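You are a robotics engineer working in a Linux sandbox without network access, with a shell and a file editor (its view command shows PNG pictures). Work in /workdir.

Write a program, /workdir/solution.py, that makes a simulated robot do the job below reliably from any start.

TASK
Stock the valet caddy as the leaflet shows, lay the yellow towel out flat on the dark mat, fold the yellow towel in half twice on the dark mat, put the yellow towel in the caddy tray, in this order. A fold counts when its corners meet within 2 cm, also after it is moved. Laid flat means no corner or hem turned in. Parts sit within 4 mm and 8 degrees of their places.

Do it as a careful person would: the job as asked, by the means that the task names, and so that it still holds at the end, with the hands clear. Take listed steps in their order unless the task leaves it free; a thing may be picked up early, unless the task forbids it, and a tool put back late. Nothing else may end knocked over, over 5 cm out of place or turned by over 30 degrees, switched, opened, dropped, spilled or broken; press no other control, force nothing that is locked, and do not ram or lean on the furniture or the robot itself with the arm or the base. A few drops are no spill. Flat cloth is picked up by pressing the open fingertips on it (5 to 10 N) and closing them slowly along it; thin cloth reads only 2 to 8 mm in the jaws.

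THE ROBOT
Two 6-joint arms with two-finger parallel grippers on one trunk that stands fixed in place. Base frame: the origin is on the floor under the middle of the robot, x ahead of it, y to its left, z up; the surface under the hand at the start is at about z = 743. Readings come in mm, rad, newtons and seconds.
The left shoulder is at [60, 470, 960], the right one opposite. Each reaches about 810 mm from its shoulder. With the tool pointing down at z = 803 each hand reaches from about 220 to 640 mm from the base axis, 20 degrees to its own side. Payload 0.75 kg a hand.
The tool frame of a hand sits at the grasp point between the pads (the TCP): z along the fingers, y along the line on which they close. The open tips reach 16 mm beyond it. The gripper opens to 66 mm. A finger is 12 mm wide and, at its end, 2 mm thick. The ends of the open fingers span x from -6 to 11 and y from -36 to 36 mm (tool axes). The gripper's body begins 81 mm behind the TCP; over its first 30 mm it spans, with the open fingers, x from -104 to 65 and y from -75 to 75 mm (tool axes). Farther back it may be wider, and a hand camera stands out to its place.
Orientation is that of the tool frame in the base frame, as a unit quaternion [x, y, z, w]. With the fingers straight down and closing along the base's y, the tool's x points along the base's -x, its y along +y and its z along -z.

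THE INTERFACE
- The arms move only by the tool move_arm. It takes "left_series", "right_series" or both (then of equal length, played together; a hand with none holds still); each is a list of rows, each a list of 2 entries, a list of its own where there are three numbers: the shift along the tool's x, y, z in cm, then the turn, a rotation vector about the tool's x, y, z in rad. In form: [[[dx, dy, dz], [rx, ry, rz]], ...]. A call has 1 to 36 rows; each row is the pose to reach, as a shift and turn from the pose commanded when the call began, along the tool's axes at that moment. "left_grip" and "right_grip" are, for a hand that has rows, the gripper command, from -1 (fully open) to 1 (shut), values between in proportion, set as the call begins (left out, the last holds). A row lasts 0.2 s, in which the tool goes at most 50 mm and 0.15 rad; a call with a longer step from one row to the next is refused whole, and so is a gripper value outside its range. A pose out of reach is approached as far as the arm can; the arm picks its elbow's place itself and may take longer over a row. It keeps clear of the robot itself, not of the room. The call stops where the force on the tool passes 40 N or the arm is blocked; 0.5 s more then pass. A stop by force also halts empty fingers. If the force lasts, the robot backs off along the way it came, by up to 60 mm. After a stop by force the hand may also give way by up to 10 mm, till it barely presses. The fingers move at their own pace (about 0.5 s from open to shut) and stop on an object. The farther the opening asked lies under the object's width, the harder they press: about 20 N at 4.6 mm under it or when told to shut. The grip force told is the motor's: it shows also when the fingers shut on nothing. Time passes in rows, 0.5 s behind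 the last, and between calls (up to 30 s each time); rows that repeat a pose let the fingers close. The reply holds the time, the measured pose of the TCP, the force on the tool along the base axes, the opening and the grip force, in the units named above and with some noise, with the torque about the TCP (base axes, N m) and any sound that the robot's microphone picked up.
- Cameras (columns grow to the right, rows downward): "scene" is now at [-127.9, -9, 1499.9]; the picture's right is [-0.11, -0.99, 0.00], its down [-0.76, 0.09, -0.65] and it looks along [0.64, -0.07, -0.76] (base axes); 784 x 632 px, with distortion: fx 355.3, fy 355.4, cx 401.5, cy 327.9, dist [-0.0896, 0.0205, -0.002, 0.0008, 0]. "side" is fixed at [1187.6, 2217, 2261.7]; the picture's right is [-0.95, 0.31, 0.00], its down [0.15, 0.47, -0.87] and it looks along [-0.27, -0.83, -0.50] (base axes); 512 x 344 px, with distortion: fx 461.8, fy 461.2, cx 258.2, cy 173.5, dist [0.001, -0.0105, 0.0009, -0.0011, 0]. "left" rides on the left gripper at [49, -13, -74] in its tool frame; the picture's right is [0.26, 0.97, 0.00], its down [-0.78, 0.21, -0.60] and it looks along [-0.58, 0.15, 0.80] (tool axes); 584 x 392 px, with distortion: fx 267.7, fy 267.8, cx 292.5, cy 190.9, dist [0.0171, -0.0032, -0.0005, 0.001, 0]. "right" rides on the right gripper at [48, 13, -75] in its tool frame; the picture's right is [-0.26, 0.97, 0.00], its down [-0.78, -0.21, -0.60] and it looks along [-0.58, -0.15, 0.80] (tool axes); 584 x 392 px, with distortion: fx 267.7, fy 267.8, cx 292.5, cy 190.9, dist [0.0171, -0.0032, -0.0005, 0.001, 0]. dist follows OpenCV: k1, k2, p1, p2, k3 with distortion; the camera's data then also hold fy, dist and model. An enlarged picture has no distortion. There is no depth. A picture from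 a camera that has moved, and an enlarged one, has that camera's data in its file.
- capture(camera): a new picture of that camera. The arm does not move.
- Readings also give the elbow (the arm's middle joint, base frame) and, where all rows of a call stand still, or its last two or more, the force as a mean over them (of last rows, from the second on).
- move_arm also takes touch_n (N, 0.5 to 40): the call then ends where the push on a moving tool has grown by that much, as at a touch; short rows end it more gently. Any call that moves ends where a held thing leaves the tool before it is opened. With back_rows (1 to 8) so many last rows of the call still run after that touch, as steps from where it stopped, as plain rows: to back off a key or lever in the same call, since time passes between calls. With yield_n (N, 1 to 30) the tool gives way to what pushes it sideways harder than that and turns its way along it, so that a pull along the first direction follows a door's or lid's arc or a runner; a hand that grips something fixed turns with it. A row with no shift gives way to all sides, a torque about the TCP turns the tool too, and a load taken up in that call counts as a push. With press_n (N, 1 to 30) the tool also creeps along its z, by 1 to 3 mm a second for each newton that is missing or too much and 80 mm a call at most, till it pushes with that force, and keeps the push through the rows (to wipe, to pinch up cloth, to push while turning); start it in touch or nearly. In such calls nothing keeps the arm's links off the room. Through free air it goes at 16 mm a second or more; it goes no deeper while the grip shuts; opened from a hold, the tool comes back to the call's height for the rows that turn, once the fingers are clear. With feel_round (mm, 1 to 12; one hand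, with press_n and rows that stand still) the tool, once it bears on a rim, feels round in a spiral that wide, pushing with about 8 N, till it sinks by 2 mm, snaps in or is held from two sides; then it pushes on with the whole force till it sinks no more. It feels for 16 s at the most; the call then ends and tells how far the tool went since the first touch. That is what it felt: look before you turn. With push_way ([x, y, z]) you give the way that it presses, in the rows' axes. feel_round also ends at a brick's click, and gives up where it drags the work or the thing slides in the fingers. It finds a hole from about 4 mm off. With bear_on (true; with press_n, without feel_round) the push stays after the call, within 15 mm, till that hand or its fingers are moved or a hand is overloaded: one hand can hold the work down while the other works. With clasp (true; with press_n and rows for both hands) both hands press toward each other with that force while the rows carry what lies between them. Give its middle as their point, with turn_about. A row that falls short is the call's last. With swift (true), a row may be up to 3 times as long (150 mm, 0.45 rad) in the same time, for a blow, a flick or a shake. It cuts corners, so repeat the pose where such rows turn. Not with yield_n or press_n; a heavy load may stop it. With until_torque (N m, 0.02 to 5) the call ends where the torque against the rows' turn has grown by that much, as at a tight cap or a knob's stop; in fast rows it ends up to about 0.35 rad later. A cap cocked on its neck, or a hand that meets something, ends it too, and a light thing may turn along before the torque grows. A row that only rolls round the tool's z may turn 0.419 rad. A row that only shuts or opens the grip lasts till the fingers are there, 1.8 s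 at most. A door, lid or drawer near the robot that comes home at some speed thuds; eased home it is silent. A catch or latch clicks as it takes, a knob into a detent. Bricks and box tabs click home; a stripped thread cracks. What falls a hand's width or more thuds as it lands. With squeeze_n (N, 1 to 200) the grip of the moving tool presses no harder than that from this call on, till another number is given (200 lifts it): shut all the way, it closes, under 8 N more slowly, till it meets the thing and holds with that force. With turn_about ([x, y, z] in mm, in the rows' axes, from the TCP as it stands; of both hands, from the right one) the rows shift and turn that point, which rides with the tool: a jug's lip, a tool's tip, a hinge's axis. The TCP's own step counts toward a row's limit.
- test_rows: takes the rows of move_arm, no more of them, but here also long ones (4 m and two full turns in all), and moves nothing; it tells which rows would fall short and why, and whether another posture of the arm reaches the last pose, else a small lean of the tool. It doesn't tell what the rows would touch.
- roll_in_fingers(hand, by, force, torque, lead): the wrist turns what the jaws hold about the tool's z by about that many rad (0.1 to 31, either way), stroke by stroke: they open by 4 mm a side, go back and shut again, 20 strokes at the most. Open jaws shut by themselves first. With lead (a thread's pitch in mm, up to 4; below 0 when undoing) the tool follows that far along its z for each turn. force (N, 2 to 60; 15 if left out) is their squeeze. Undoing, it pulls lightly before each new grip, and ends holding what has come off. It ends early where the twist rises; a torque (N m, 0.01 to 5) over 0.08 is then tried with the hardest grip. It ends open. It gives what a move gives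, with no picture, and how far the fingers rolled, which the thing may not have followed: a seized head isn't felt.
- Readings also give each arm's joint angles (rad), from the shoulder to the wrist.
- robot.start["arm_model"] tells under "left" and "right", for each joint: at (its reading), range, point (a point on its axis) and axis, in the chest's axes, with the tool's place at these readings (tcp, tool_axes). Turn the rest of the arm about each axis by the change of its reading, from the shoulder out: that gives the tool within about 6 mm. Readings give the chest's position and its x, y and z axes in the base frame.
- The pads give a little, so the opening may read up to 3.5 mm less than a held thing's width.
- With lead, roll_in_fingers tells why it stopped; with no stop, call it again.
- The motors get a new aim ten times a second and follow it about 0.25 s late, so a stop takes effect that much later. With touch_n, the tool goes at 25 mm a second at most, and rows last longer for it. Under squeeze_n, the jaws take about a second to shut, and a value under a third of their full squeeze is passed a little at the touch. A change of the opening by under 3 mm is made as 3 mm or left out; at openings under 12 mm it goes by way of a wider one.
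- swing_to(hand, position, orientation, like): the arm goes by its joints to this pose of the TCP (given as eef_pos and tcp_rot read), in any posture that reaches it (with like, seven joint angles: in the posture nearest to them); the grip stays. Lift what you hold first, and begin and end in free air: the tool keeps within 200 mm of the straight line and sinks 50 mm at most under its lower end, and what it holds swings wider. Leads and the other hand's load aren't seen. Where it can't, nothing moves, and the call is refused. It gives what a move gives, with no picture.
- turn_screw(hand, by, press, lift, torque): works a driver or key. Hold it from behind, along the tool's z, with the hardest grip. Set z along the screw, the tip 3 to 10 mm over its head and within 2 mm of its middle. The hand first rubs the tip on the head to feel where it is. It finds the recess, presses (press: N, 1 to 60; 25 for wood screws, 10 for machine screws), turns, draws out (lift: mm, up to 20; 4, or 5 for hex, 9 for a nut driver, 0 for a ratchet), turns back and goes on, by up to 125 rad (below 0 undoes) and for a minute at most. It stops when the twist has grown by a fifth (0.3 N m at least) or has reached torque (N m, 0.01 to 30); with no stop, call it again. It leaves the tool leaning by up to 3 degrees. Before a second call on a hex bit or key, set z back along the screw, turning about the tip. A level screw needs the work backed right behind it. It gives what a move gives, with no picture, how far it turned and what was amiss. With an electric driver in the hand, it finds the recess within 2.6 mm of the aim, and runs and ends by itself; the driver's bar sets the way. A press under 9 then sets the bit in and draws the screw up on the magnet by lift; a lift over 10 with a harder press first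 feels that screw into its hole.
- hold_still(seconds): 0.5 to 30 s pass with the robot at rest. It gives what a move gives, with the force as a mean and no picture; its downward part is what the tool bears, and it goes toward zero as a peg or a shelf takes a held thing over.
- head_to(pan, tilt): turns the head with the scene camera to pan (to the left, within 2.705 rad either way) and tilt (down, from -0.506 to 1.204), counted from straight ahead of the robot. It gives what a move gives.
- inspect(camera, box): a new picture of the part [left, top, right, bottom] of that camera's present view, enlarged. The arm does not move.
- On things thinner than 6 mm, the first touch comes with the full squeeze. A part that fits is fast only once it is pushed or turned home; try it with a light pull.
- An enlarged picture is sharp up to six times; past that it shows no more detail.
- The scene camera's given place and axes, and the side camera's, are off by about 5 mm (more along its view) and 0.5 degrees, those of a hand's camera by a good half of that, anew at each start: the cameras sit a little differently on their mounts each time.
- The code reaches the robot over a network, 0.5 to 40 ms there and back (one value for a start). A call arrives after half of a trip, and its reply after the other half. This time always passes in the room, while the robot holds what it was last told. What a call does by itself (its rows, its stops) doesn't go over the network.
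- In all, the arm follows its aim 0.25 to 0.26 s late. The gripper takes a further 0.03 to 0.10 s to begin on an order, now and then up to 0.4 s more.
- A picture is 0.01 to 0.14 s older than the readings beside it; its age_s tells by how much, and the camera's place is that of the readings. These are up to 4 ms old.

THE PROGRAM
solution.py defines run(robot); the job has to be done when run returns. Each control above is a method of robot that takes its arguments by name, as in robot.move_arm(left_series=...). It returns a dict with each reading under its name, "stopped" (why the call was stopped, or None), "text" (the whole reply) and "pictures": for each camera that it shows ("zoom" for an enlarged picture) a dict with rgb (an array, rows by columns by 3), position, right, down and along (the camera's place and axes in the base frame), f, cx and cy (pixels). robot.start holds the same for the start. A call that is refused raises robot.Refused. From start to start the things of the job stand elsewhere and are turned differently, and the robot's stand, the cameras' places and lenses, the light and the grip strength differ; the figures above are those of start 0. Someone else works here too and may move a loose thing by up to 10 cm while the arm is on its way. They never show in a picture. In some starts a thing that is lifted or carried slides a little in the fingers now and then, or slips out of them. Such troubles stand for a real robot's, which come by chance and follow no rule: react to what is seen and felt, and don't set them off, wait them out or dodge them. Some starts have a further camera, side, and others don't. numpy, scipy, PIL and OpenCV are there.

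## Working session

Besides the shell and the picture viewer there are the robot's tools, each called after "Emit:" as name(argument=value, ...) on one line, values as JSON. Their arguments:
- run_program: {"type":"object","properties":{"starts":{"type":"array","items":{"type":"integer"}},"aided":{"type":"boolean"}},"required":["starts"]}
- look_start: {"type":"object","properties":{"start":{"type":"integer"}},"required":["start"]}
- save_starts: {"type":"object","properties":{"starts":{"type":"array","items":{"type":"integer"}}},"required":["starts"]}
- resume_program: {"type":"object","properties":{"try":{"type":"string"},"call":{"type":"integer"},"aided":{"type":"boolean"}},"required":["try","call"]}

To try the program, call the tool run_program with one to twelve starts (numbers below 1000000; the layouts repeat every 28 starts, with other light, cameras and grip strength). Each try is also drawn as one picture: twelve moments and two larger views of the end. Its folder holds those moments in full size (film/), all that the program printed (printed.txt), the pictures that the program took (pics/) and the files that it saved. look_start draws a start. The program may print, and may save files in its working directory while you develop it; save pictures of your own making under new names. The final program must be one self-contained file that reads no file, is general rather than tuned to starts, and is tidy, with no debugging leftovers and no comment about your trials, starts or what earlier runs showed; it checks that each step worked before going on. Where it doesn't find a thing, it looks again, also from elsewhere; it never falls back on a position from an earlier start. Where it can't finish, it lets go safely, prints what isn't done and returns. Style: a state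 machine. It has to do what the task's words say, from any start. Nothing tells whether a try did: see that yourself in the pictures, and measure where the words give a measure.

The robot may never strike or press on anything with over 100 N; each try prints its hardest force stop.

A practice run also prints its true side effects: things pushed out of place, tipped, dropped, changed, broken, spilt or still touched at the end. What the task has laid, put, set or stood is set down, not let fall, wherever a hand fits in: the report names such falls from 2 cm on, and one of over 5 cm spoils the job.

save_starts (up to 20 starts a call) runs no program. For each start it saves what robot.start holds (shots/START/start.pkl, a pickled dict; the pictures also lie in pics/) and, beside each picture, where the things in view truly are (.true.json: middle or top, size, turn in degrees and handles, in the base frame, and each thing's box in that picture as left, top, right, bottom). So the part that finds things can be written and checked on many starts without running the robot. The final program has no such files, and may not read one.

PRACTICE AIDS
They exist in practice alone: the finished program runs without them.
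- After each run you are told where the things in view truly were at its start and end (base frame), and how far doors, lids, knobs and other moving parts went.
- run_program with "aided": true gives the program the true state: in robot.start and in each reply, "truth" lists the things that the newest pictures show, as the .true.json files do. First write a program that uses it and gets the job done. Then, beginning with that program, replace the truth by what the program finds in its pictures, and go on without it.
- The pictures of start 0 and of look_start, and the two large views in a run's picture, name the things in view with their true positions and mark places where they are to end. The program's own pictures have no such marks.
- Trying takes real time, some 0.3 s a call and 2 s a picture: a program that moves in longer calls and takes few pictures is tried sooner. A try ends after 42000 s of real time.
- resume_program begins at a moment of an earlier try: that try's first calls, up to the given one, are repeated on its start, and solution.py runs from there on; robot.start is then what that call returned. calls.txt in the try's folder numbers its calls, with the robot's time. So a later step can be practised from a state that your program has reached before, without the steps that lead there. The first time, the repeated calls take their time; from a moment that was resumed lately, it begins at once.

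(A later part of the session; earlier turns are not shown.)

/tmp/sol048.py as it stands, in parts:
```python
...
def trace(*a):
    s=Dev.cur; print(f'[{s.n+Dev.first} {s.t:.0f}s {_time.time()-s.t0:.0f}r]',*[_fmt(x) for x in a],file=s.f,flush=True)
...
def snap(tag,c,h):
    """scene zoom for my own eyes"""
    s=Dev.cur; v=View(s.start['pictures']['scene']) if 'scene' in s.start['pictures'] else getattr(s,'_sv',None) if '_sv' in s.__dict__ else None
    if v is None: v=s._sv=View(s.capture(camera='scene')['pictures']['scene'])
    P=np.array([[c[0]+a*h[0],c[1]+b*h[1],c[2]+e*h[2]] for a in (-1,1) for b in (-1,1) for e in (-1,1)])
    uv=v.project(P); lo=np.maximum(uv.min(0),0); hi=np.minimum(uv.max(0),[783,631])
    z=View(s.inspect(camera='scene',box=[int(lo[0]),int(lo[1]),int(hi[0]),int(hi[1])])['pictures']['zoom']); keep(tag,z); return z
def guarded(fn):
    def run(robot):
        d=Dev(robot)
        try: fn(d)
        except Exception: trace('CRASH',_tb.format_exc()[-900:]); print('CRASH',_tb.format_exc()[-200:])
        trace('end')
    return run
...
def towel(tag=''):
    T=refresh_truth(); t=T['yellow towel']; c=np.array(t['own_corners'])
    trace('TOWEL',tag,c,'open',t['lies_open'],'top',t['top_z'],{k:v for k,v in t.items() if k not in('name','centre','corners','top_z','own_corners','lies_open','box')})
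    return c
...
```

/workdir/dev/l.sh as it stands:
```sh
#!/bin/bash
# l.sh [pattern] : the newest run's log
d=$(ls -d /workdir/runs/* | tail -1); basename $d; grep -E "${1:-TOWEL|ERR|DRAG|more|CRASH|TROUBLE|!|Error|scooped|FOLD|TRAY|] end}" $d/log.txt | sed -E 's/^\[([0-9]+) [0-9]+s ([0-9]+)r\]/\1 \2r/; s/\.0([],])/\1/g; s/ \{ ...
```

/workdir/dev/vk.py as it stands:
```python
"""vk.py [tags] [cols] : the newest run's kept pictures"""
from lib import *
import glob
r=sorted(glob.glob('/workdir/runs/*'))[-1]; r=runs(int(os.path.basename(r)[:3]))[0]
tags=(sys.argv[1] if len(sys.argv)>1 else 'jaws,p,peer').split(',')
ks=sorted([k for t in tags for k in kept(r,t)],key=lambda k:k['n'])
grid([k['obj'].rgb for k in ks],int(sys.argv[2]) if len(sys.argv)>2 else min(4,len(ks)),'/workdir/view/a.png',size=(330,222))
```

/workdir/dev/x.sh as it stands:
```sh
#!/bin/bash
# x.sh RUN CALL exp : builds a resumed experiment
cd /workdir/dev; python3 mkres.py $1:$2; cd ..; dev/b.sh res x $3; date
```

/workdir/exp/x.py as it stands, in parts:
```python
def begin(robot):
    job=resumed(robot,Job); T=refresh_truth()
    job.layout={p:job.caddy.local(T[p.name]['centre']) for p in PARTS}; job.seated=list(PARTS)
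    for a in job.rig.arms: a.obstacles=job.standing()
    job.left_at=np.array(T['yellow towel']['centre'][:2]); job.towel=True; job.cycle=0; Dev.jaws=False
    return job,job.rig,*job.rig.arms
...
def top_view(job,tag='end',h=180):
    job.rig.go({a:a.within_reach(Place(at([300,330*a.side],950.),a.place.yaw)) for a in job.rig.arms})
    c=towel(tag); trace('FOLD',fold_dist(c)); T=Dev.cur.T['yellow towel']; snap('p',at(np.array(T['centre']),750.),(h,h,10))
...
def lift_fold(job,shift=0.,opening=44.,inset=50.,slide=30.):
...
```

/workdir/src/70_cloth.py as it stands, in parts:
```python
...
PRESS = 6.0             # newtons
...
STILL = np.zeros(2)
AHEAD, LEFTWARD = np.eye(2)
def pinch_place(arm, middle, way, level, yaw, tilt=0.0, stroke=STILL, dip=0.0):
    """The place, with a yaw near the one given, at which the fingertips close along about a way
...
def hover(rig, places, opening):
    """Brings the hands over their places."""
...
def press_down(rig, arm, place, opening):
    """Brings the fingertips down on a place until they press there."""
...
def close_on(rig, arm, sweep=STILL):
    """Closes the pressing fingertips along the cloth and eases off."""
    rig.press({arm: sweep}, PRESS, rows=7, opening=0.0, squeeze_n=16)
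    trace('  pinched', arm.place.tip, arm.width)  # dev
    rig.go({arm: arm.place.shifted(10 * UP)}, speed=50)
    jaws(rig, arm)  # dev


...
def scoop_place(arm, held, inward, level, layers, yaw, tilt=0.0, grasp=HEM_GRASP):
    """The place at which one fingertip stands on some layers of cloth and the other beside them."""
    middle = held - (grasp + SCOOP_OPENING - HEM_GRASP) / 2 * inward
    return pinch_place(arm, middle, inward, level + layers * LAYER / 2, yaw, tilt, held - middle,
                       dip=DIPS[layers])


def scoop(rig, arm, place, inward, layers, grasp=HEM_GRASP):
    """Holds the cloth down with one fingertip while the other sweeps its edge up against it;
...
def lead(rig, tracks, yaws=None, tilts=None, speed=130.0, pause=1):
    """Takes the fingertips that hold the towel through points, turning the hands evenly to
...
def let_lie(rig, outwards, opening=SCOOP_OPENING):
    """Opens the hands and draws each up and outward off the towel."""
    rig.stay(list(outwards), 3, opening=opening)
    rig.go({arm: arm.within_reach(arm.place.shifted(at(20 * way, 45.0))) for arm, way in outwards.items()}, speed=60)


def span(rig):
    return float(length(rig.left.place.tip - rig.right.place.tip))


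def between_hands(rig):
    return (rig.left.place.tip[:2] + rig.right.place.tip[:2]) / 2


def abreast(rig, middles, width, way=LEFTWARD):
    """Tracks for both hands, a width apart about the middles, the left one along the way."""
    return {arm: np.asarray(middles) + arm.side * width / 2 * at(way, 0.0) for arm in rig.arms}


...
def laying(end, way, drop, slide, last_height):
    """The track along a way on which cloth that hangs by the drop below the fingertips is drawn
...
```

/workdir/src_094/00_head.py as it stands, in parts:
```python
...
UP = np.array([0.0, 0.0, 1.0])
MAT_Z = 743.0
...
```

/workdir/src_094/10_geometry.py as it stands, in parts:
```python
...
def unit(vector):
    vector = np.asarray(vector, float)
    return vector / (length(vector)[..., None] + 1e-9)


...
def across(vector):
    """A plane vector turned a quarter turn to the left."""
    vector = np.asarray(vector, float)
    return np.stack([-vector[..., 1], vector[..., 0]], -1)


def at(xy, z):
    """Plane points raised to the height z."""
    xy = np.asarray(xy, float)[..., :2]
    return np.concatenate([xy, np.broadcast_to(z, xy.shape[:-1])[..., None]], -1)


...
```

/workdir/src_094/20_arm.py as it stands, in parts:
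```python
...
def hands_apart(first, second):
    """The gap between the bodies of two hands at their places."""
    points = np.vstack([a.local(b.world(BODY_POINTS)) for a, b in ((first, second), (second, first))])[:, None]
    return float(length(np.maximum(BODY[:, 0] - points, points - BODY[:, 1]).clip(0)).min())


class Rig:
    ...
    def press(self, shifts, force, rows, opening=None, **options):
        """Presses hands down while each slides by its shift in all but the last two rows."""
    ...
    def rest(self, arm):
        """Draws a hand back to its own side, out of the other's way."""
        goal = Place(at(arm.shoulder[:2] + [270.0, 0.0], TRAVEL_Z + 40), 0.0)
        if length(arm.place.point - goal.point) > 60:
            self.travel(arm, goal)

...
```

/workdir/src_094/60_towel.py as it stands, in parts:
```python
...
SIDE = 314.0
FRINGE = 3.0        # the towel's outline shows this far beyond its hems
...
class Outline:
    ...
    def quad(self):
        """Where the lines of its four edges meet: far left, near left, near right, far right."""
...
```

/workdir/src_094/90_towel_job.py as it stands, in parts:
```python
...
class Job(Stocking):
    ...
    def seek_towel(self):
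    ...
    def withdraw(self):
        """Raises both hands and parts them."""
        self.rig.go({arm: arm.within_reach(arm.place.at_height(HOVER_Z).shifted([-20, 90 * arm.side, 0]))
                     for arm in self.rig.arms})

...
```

Emit:
resume_program(try="094_start230", call=456, aided=true)

```text
start 230: the program ran to its end; ended at 793 s after 38 calls; force stops 0; side effects: none; picture: runs/095_start230/film.png
truly, at the start (base frame, mm): valet caddy middle [467.0, -399.0, 760.0], turned -69.0 degrees; glass cleaner bottle middle [425.0, 508.0, 800.0], turned -137.0 degrees; wax bottle middle [380.0, 303.0, 800.0], turned -114.0 degrees; wheel cleaner bottle middle [337.0, 534.0, 800.0], turned 111.0 degrees; touch-up paint stick middle [298.0, 329.0, 782.0], turned 84.0 degrees; lacquer stick middle [251.0, 454.0, 782.0], turned -164.0 degrees; door seal stick middle [250.0, 288.0, 782.0], turned 157.0 degrees; lock oil stick middle [332.0, 416.0, 782.0], turned 85.0 degrees; yellow towel middle [593.0, 409.0, 760.0], its own corners [[589.0, 421.0, 743.0], [666.0, 361.0, 750.0], [615.0, 404.0, 771.0], [452.0, 466.0, 741.0]], 27% lying open; dark mat top [435.0, 40.0, 743.0], turned -90.0 degrees; caddy tray top [411.0, -420.0, 744.0], turned -69.0 degrees; valet leaflet middle [758.0, -6.0, 873.0], turned -88.0 degrees
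truly, at the end (base frame, mm): valet caddy middle [467.0, -399.0, 760.0], turned -69.0 degrees; glass cleaner bottle middle [562.0, -290.0, 808.0], turned -54.0 degrees; wax bottle middle [585.0, -354.0, 808.0], turned 159.0 degrees; wheel cleaner bottle middle [609.0, -419.0, 808.0], turned 43.0 degrees; touch-up paint stick middle [503.0, -303.0, 790.0], turned 38.0 degrees; lacquer stick middle [521.0, -351.0, 790.0], turned 162.0 degrees; door seal stick middle [540.0, -400.0, 790.0], turned 164.0 degrees; lock oil stick middle [557.0, -446.0, 790.0], turned 32.0 degrees; yellow towel middle [441.0, -19.0, 746.0], its own corners [[283.0, 56.0, 752.0], [590.0, 46.0, 768.0], [596.0, 54.0, 750.0], [284.0, 53.0, 747.0]], 50% lying open; dark mat top [435.0, 40.0, 743.0], turned -90.0 degrees; caddy tray top [411.0, -420.0, 744.0], turned -69.0 degrees
```

```bash
cd /workdir; dev/l.sh 'TOWEL|ERR|FOLD|CRASH' | sed 's/\.0\b//g' | cut -c1-170; cd dev; python3 vk.py p 4
```

```text
095_start230
466 11r TOWEL flat [[580,174,749],[582,-135,757],[275,-144,744],[265,168,744]] open 0.98 top 757.00
478 49r ERR landed [0.22,-0.89,0.25] [0.52,1.75,0.77] [0.01,0] [0,0]
480 68r ERR shut [-1.42,-2.64,0.34] [0.18,1.91,0.85] 2.20 1.90
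481 69r TOWEL held [[561,177,749],[570,-132,757],[290,-145,744],[280,167,744]] open 0.91 top 761.00
484 101r TOWEL hung [[285,85,765],[594,82,778],[594,49,770],[286,78,767]] open 0.10 top 924.00
486 102r ERR 2.20 2.20
488 122r TOWEL laid [[283,56,752],[589,46,768],[596,54,750],[284,53,747]] open 0.47 top 785.00
493 132r TOWEL end [[283,56,752],[590,46,768],[596,54,750],[284,53,747]] open 0.50 top 768.00
493 132r FOLD [308,313,6,21,307,312]
```

View /workdir/view/a.png

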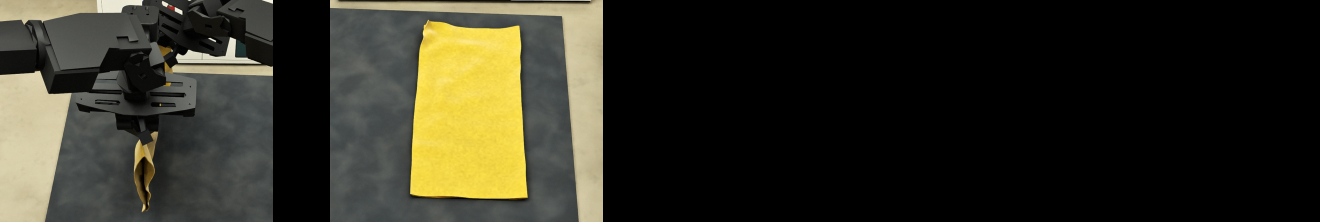

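```bash
cd /workdir; cat >> exp/x.py <<'EOF'
def lift_fold2(job,mode,opening=44.,inset=20.,slide=30.,force=PRESS,grasp=26.):
    rig=job.rig; L,R=rig.arms; q=job.towel.quad(); mids=[(q[0]+q[1])/2,(q[2]+q[3])/2]; line=unit(mids[0]-mids[1]); inward=-across(line)
    if mode=='pinch':
        places={a:pinch_place(a,m-a.side*inset*line,inward,MAT_Z+3,math.pi/2,t) for a,m,t in zip(rig.arms,mids,(0.,.42))}; tilts={R:.42}
    else:
        places={L:scoop_place(L,mids[0]-(FRINGE+grasp)*line,-line,MAT_Z,2,0.,grasp=grasp),R:pinch_place(R,mids[1]+12*line,inward,MAT_Z+3,-math.pi/2,.42)}; tilts={R:-.42}
    trace('ERR apart',hands_apart(*places.values()))
    for arm in places: rig.rest(arm)
    hover(rig,places,opening)
    if mode=='pinch':
        for arm,place in places.items(): press_down(rig,arm,place,opening)
        for a in rig.arms: rig.press({a:STILL},force,rows=7,opening=0.,squeeze_n=16)
    else:
        press_down(rig,R,places[R],opening); scoop(rig,L,places[L],-line,2,grasp); rig.press({R:STILL},force,rows=4); close_on(rig,R)
    trace('ERR shut',*[a.place.tip-p.tip for a,p in places.items()],L.width,R.width); towel('held')
    end=np.array([345.,between_hands(rig)[1]]); track=laying(end,-AHEAD,SIDE/2-10,slide,14.); width=span(rig); job.left_at=end+60*AHEAD
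    lead(rig,abreast(rig,[at(between_hands(rig),track[0,2]),track[0]],width),tilts=tilts,speed=100,pause=3); towel('hung'); snap('p',track[0]-70*UP,(60,120,90)); trace('ERR',L.width,R.width)
    lead(rig,abreast(rig,track[1:],width),tilts=tilts,speed=70); towel('laid')
    let_lie(rig,dict.fromkeys(rig.arms,-AHEAD)); job.withdraw()
EOF
cat > exp/x7.py <<'EOF'
def main(robot):
    job,rig,L,R=begin(robot); job.seek_towel()
    lift_fold(job,shift=4.); job.seek_towel(); towel('strip'); lift_fold2(job,'pinch',force=10.); top_view(job,h=110)
run=guarded(main)
EOF
cat > dev/r.sh <<'EOF'
#!/bin/bash
cd /workdir; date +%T; dev/l.sh "${1:-TOWEL|ERR|FOLD}|CRASH|Trouble|Error" | sed 's/\.00\?\b//g' | cut -d' ' -f3- | cut -c1-170; cd dev; python3 vk.py ${2:-p} 4
EOF
chmod +x dev/r.sh; dev/x.sh 094_start230 456 x7
```

```text
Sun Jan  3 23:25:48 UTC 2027
```

Emit:
resume_program(try="094_start230", call=456, aided=true)

```text
start 230: the program ran to its end; ended at 853 s after 70 calls; force stops 0; side effects: none; picture: runs/096_start230/film.png
truly, at the start (base frame, mm): valet caddy middle [467.0, -399.0, 760.0], turned -69.0 degrees; glass cleaner bottle middle [425.0, 508.0, 800.0], turned -137.0 degrees; wax bottle middle [380.0, 303.0, 800.0], turned -114.0 degrees; wheel cleaner bottle middle [337.0, 534.0, 800.0], turned 111.0 degrees; touch-up paint stick middle [298.0, 329.0, 782.0], turned 84.0 degrees; lacquer stick middle [251.0, 454.0, 782.0], turned -164.0 degrees; door seal stick middle [250.0, 288.0, 782.0], turned 157.0 degrees; lock oil stick middle [332.0, 416.0, 782.0], turned 85.0 degrees; yellow towel middle [593.0, 409.0, 760.0], its own corners [[589.0, 421.0, 743.0], [666.0, 361.0, 750.0], [615.0, 404.0, 771.0], [452.0, 466.0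, 741.0]], 27% lying open; dark mat top [435.0, 40.0, 743.0], turned -90.0 degrees; caddy tray top [411.0, -420.0, 744.0], turned -69.0 degrees; valet leaflet middle [758.0, -6.0, 873.0], turned -88.0 degrees
truly, at the end (base frame, mm): valet caddy middle [467.0, -399.0, 760.0], turned -69.0 degrees; glass cleaner bottle middle [562.0, -290.0, 808.0], turned -54.0 degrees; wax bottle middle [585.0, -354.0, 808.0], turned 159.0 degrees; wheel cleaner bottle middle [609.0, -419.0, 808.0], turned 43.0 degrees; touch-up paint stick middle [503.0, -303.0, 790.0], turned 38.0 degrees; lacquer stick middle [521.0, -351.0, 790.0], turned 162.0 degrees; door seal stick middle [540.0, -400.0, 790.0], turned 164.0 degrees; lock oil stick middle [557.0, -446.0, 790.0], turned 32.0 degrees; yellow towel middle [425.0, -50.0, 757.0], its own corners [[482.0, 48.0, 744.0], [479.0, 46.0, 759.0], [510.0, -49.0, 744.0], [413.0, -57.0, 744.0]], 28% lying open; dark mat top [435.0, 40.0, 743.0], turned -90.0 degrees; caddy tray top [411.0, -420.0, 744.0], turned -69.0 degrees
```

```bash
/workdir/dev/r.sh
```

```text
23:32:10
096_start230
ERR landed [2.17,-1.83,0.35] [-1.21,-0.23,0.7] [0,0] [-0,0.01]
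ERR shut [4.48,-3.74,0.45] [-2.5,0.97,0.7] 2.20 2.20
TOWEL held [[562,176,749],[566,-134,757],[290,-142,744],[295,169,744]] open 0.88 top 765
TOWEL hung [[280,68,776],[582,74,772],[589,57,765],[297,37,775]] open 0.12 top 923
ERR 2.20 2.20
TOWEL laid [[277,42,748],[578,53,764],[592,55,749],[298,26,744]] open 0.46 top 782
TOWEL strip [[276,42,748],[578,53,764],[592,55,748],[298,26,744]] open 0.50 top 765
ERR apart 35.30
ERR shut [0.2,-5.1,-0.2] [7.2,7.8,0.1] 2.50 2.20
TOWEL held [[296,37,749],[567,55,759],[594,53,745],[298,27,744]] open 0.44 top 768
TOWEL hung [[526,46,764],[551,47,777],[509,-45,744],[413,-58,745]] open 0.14 top 922
ERR 2.50 2.20
TOWEL laid [[482,48,744],[479,46,759],[510,-49,744],[413,-57,744]] open 0.27 top 796
TOWEL end [[482,48,744],[479,46,759],[510,-49,744],[413,-57,744]] open 0.28 top 794
FOLD [15,101,126,101,123,97]
```

View /workdir/view/a.png

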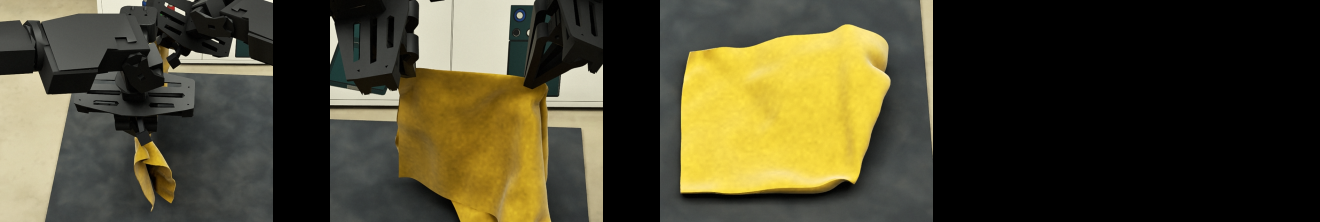

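```bash
cd /workdir; wc -l src/*.py exp/*.py | tail -40; ls dev
```

```text
   279 src/70_cloth.py
   228 src/80_stock.py
   397 src/90_towel_job.py
    12 exp/base.py
    21 exp/c1.py
    67 exp/c2.py
    29 exp/cl.py
    34 exp/cm.py
    37 exp/e1.py
    81 exp/e2.py
    69 exp/e2b.py
    13 exp/e3.py
    10 exp/e4.py
     4 exp/e5.py
    34 exp/full.py
    27 exp/p1.py
    10 exp/res.py
    13 exp/s1.py
    19 exp/s2.py
    33 exp/s3.py
    11 exp/s4.py
    14 exp/s5.py
    35 exp/s6.py
    18 exp/s7.py
    10 exp/s8.py
    11 exp/stock.py
    18 exp/t1.py
    46 exp/t2.py
     2 exp/tw.py
    70 exp/x.py
    15 exp/x1.py
    13 exp/x2.py
    14 exp/x3.py
    12 exp/x4.py
     8 exp/x5.py
     5 exp/x6.py
     4 exp/x7.py
    22 exp/x8.py
   126 exp/x_old.py
  3347 total
__pycache__
align.py
b.sh
build.py
common.py
design.py
dry.py
dry2.py
e.py
edit.py
explib.py
f1.py
fe.py
fing.py
fitcal.py
fl.py
fric.py
g1.py
g2.py
hooks.py
l.sh
lag.py
lag2.py
layouts.pkl
lib.py
mkres.py
mock.py
plot.py
r.sh
rim.py
show.py
sl.py
sq.py
stiff.py
t.py
t1.py
t_black.py
t_black2.py
t_cal.py
t_hover.py
t_kit.py
t_seat.py
tl.py
tm.py
uv.py
v1.py
v2.py
v3.py
v4.py
v5.py
v6.py
vclose.py
vheap.py
vheld.py
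vhover.py
vj.py
vk.py
vmix.py
vout.py
vp.py
vq.py
vs.py
wd.py
x.sh
```

```bash
cd /workdir; cat src/70_cloth.py
```

```text
# ---------------------------------------------------------------- handling the towel

PINCH_OPENING = 44.0
SCOOP_OPENING = 38.0
FLAP = 16.0             # the cloth that a pinch leaves beyond its outer fingertip
HEM_GRASP = 26.0        # so much of a hem is between the fingers that have scooped it up
HEM_INSET = 26.0        # and so far from its corner
STACK_GRASP = 48.0      # so much of the twice folded towel
LAYER = 1.9             # the cloth's thickness
DIPS = {1: 0.033, 2: 0.135, 4: 0.2}         # a hand's lean with one fingertip on so many layers
PRESS = 6.0             # newtons
TRAIL = 9.0             # a pressing hand ends a slide this far short
STILL = np.zeros(2)
AHEAD, LEFTWARD = np.eye(2)


def pinch_place(arm, middle, way, level, yaw, tilt=0.0, stroke=STILL, dip=0.0):
    """The place, with a yaw near the one given, at which the fingertips close along about a way
    on a point, and from which they can make a stroke. The hand leans along its heading by the
    tilt, or more, and along the way by the dip. None if out of reach."""
    azimuth = arm.azimuth(middle)
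    yaws = azimuth + wrap(bearing(way) + np.array([0.5, -0.5]) * math.pi - azimuth)
    leans = sorted(np.arange(tilt or -0.35, 0.76, 0.05), key=abs)
    for square in sorted(yaws, key=lambda other: abs(other - yaw)):
        outward = np.sign(math.cos(square - azimuth))
        for askew, lean in itertools.product((0.0, 0.15, -0.15, 0.3, -0.3, 0.45, -0.45, 0.6, -0.6), leans):
            ahead = heading(square + askew)
            place = Place(np.zeros(3), square + askew, outward * lean * ahead + dip * (way @ across(ahead)) * across(ahead))
            place = standing_on(place, at(middle, level))
            ends = [place, place.shifted(at(stroke, 0.0))]
            if (all(clearance(end, PINCH_OPENING, arm.obstacles) > 7 for end in ends)
                    and arm.reaches(*ends, place.shifted(at(6 * heading(azimuth), 25.0)))):
                return place
    return None


def standing_on(place, point):
    """A place shifted so that the fingertips stand on a point with their lower corners."""
    return place.with_tip(point + 8 * abs(place.axes[2, 0]) * UP)


def beside_corner(point, inward, along_hem):
    """The middle of a pinch near a corner, which has both fingertips on the cloth."""
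    return point + (FLAP + PINCH_OPENING / 2) * inward + HEM_INSET * along_hem


def land(rig, arm):
    """Presses the fingertips down until they sink no more."""
    for _ in range(4):
        before = arm.place.tip[2]
        rig.press({arm: STILL}, PRESS, rows=6)
        trace('  pressed', arm.place.tip, arm.force)  # dev
        if arm.force[2] > 5 and (arm.place.tip[2] > before - 0.7 or arm.place.tip[2] < CLOTH_Z + 1):
            return


def hover(rig, places, opening):
    """Brings the hands over their places."""
    if not all(places.values()):
        raise Trouble("the towel is out of reach")
    rig.go({arm: [arm.within_reach(stop) for stop in (arm.place.at_height(max(arm.place.point[2], HOVER_Z)),
                                                      place.at_height(HOVER_Z), place.shifted(55 * UP))]
            for arm, place in places.items()}, opening=opening, pause=1)


def press_down(rig, arm, place, opening):
    """Brings the fingertips down on a place until they press there."""
    if place is None or length(arm.place.tip[:2] - place.tip[:2]) > 25:
        hover(rig, {arm: place}, opening)
    rig.go({arm: place.shifted(32 * UP)}, speed=60, opening=opening, pause=2)
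    for height in (20, 10, 3):
        if arm.place.tip[2] > place.tip[2] + height + 3:
            rig.move({arm: arm.place.with_tip(place.tip + height * UP)}, speed=40, pause=2)
        trace('  down', arm.place.tip - place.tip, (arm.place.lean - place.lean) * 1000)  # dev
    land(rig, arm)


def close_on(rig, arm, sweep=STILL):
    """Closes the pressing fingertips along the cloth and eases off."""
    rig.press({arm: sweep}, PRESS, rows=7, opening=0.0, squeeze_n=16)
    trace('  pinched', arm.place.tip, arm.width)  # dev
    rig.go({arm: arm.place.shifted(10 * UP)}, speed=50)
    jaws(rig, arm)  # dev


def has_cloth(arm):
    return 0.9 < arm.width < 24


def pinch(rig, arm, place, slide=STILL):
    """Pinches up the top layer of cloth, which it may first slide off those under it; tells
    whether it was caught."""
    press_down(rig, arm, place, PINCH_OPENING)
    if slide.any():
        rig.press({arm: slide + TRAIL * unit(slide)}, PRESS, rows=10)
    close_on(rig, arm)
    return has_cloth(arm)


def scoop_place(arm, held, inward, level, layers, yaw, tilt=0.0, grasp=HEM_GRASP):
    """The place at which one fingertip stands on some layers of cloth and the other beside them."""
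    middle = held - (grasp + SCOOP_OPENING - HEM_GRASP) / 2 * inward
    return pinch_place(arm, middle, inward, level + layers * LAYER / 2, yaw, tilt, held - middle,
                       dip=DIPS[layers])


def scoop(rig, arm, place, inward, layers, grasp=HEM_GRASP):
    """Holds the cloth down with one fingertip while the other sweeps its edge up against it;
    returns the point that was held down."""
    press_down(rig, arm, place, grasp + SCOOP_OPENING - HEM_GRASP)
    way = unit(arm.place.axes[:2, 1] * (arm.place.axes[:2, 1] @ inward))
    held = arm.place.tip[:2] + arm.width / 2 * way
    close_on(rig, arm, (arm.width / 2 + 4) * way)
    trace('  scooped', held, arm.place.tip[:2] - held, arm.width)  # dev
    return held


def lift_off(rig, arms):
    rig.go({arm: arm.within_reach(arm.place.shifted(50 * UP)) for arm in arms}, speed=70)


def smooth(rig, arm, corner, outward, level):
    """Strokes a corner flat: one fingertip holds the cloth down while the other slides out over it."""
    stroke = (FULL_OPENING / 2 + TRAIL) * outward
    place = pinch_place(arm, corner - FULL_OPENING * outward, outward, level, arm.azimuth(corner), stroke=stroke, dip=0.04)
    press_down(rig, arm, place, 0.0)
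    for opening in np.linspace(0, FULL_OPENING, 6)[1:]:
        rig.press({arm: stroke / 5}, PRESS, rows=3, opening=opening)
        trace('  smooth', arm.place.tip - at(corner, 0.0), arm.width, arm.force)  # dev
    lift_off(rig, [arm])


def holding_place(arm, spot, other):
    """A place at which to hold the cloth down on a spot, clear of the other hand's place; None if out of reach."""
    for lean, roll in itertools.product((0.0, 0.2, 0.4), (0.0, 0.6, -0.6, 1.2, -1.2, 2.0, -2.0)):
        with suppress(Trouble):
            place = Place(spot + 30 * UP, arm.azimuth(spot) + roll, lean * unit(other.tip[:2] - spot[:2]))
            place = arm.within_reach(place).with_tip(spot)
            if length(place.lean) < 0.6 and min(hands_apart(place, other), clearance(place, 0.0, arm.obstacles)) > 22:
                return place
    return None


def stroking_places(rig, end, way, run, back):
    """The places of the hand that holds and of the hand that strokes, in line along about a way."""
    for ahead in heading(bearing(way) + np.array([0.0, 0.3, -0.3, 0.6, -0.6, 0.9, -0.9])):
        start, spot = end[:2] - run * ahead, end[:2] - (run + back) * ahead
        holder, arm = min(itertools.permutations(rig.arms), key=lambda pair: max(
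            length(point - hand.shoulder[:2]) for point, hand in zip((spot, end[:2]), pair)))
        place = pinch_place(arm, start, ahead, end[2], arm.azimuth(start), stroke=run * ahead)
        hold = place and holding_place(holder, at(spot, end[2]), place)
        if hold:
            return {holder: hold, arm: place}
    raise Trouble("the towel is out of reach")


def stroke_out(rig, end, way, run, back):
    """One hand strokes the cloth over a run along a way to an end, while the other holds it down
    so far back from the stroke's start."""
    holder, arm = places = stroking_places(rig, end, way, run, back)
    for hand in places:
        rig.rest(hand)
    hover(rig, places, 0.0)
    press_down(rig, holder, places[holder], 0.0)
    rig.press({holder: STILL}, PRESS + 4, rows=4, bear_on=True)
    press_down(rig, arm, places[arm], 0.0)
    stroke = end[:2] - arm.place.tip[:2]
    h0, a0 = holder.place.tip, arm.place.tip  # dev
    rig.press({arm: stroke + TRAIL * unit(stroke)}, PRESS - 2, rows=4 + int(run / 9))
    trace('  STROKE', arm.name, a0, stroke, 'went', arm.place.tip - a0, arm.force, 'holder', h0, holder.place.tip - h0, holder.force)  # dev
    for hand in (arm, holder):
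        rig.rest(hand)


def lead(rig, tracks, yaws=None, tilts=None, speed=130.0, pause=1):
    """Takes the fingertips that hold the towel through points, turning the hands evenly to
    their last yaws and tilts, and leaning them further only where their reach asks it."""
    tracks = {arm: np.vstack([arm.place.tip, points]) for arm, points in tracks.items()}
    legs = np.max([length(np.diff(points, axis=0)) for points in tracks.values()], 0) + 1e-3
    marks = np.r_[0, np.cumsum(legs)]
    stops = np.concatenate([np.linspace(a, b, math.ceil((b - a) / (0.2 * speed)) + 1)[1:]
                            for a, b in zip(marks, marks[1:])])
    paths = {arm: [] for arm in tracks}
    for arm, points in tracks.items():
        start, tilt = arm.place, (tilts or {}).get(arm, 0.0)
        turn, extra = (yaws or {}).get(arm, start.yaw) - start.yaw, start.lean - tilt * heading(start.yaw)
        for share in stops / marks[-1]:
            tip = np.array([np.interp(share * marks[-1], marks, column) for column in points.T])
            yaw = start.yaw + share * turn
            place = Place(tip, yaw, tilt * heading(yaw) + (1 - share) * extra).with_tip(tip)
            paths[arm].append(arm.within_reach(place).with_tip(tip))
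        if min(clearance(place, arm.width, arm.obstacles) for place in paths[arm]) < -3:
            raise Trouble(f"the {arm.name} hand has no room")
    rig.go(paths, speed=1.5 * speed, pause=pause)
    if any(arm.width < 0.5 for arm in tracks):
        raise Trouble("the towel slipped out of the fingers")


def unpinch(rig, outwards):
    """Lands the pinches, which hang low over the bench, backward so that their flaps trail
    outward; then opens the pressing fingers, which draws the pinched loops flat again."""
    paths = {}
    for arm, way in outwards.items():
        here = arm.place
        spot = here.tip[:2] - 12 * way
        place = pinch_place(arm, spot, across(heading(here.yaw)), CLOTH_Z + 6, here.yaw)
        paths[arm] = place if place and abs(place.yaw - here.yaw) < 1 else here.with_tip(at(spot, CLOTH_Z + 6))
    rig.go(paths, speed=50, pause=1)
    for arm in outwards:
        land(rig, arm)
    for opening, slide in ((0.0, 18), (16.0, 9), (32.0, 9), (PINCH_OPENING + 6, 9)):
        rig.press({arm: slide * way for arm, way in outwards.items()}, PRESS, rows=4, opening=opening)
        trace('  unpinch', *[arm.place.tip for arm in outwards])  # dev
    lift_off(rig, outwards)


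def let_lie(rig, outwards, opening=SCOOP_OPENING):
    """Opens the hands and draws each up and outward off the towel."""
    rig.stay(list(outwards), 3, opening=opening)
    rig.go({arm: arm.within_reach(arm.place.shifted(at(20 * way, 45.0))) for arm, way in outwards.items()}, speed=60)


def span(rig):
    return float(length(rig.left.place.tip - rig.right.place.tip))


def between_hands(rig):
    return (rig.left.place.tip[:2] + rig.right.place.tip[:2]) / 2


def abreast(rig, middles, width, way=LEFTWARD):
    """Tracks for both hands, a width apart about the middles, the left one along the way."""
    return {arm: np.asarray(middles) + arm.side * width / 2 * at(way, 0.0) for arm in rig.arms}


def hoist(rig, inward, goal, turn, tilts=None):
    """Lifts a hem that both hands hold till the towel hangs free, and turns it on the way to
    a point; returns how far apart the hands are."""
    width, way = span(rig) - 1, bearing(rig.left.place.tip - rig.right.place.tip)
    lifted = at(between_hands(rig) + 50 * inward, goal[2])
    lead(rig, abreast(rig, [lifted], width, heading(way)), speed=110)
    shares = np.linspace(0, 1, 7)[1:]
    lead(rig, abreast(rig, lifted + shares[:, None] * (goal - lifted), width, heading(way + shares * turn)),
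         {arm: arm.place.yaw + turn for arm in rig.arms}, tilts, speed=100, pause=3)
    return width


def stretch(rig, most):
    """Draws the right hand away from the left till the towel between them is just taut."""
    left, right = rig.arms
    way, pulls = unit(right.place.tip - left.place.tip), []
    while span(rig) < most:
        rig.go({right: right.within_reach(right.place.shifted(8 * way))}, speed=40, pause=1)
        pulls.append((left.force - right.force) @ way / 2)
        trace('  stretch', span(rig), pulls[-1])  # dev
        if pulls[-1] > min(pulls) + 3.0:
            break
    return span(rig) - 6


def laying(end, way, drop, slide, last_height):
    """The track along a way on which cloth that hangs by the drop below the fingertips is drawn
    out flat, while its low edge trails by the slide."""
    curve = [(0.0, 0.0, 1.0), (0.0, 0.35, 1.0), (0.2, 0.7, 0.85), (0.5, 0.85, 0.68), (0.8, 0.9, 0.41),
             (0.94, 0.95, 0.21), (1.0, 1.0, 0.0)]
    track = np.array([at(end - ((1 - a) * drop + (1 - b) * slide) * way, MAT_Z + max(c * drop, last_height))
                      for a, b, c in curve])
    track[0, 2] += 35
    track[:, 0] = track[:, 0].clip(DECK_X + 62, 640)
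    return track


def over_rim(end, way, drop):
    """The track along a way on which cloth that hangs by the drop is drawn over the tray's rim."""
    arc = (drop - 25) * heading(np.radians([65, 40, 15]))
    return np.array([at(end + (run - drop - 18) * way, RIM_Z + height)
                     for run, height in [(-50, drop - 3), (-5, drop - 12), *arc, (drop - 5, 5), (drop + 18, -7)]])
```

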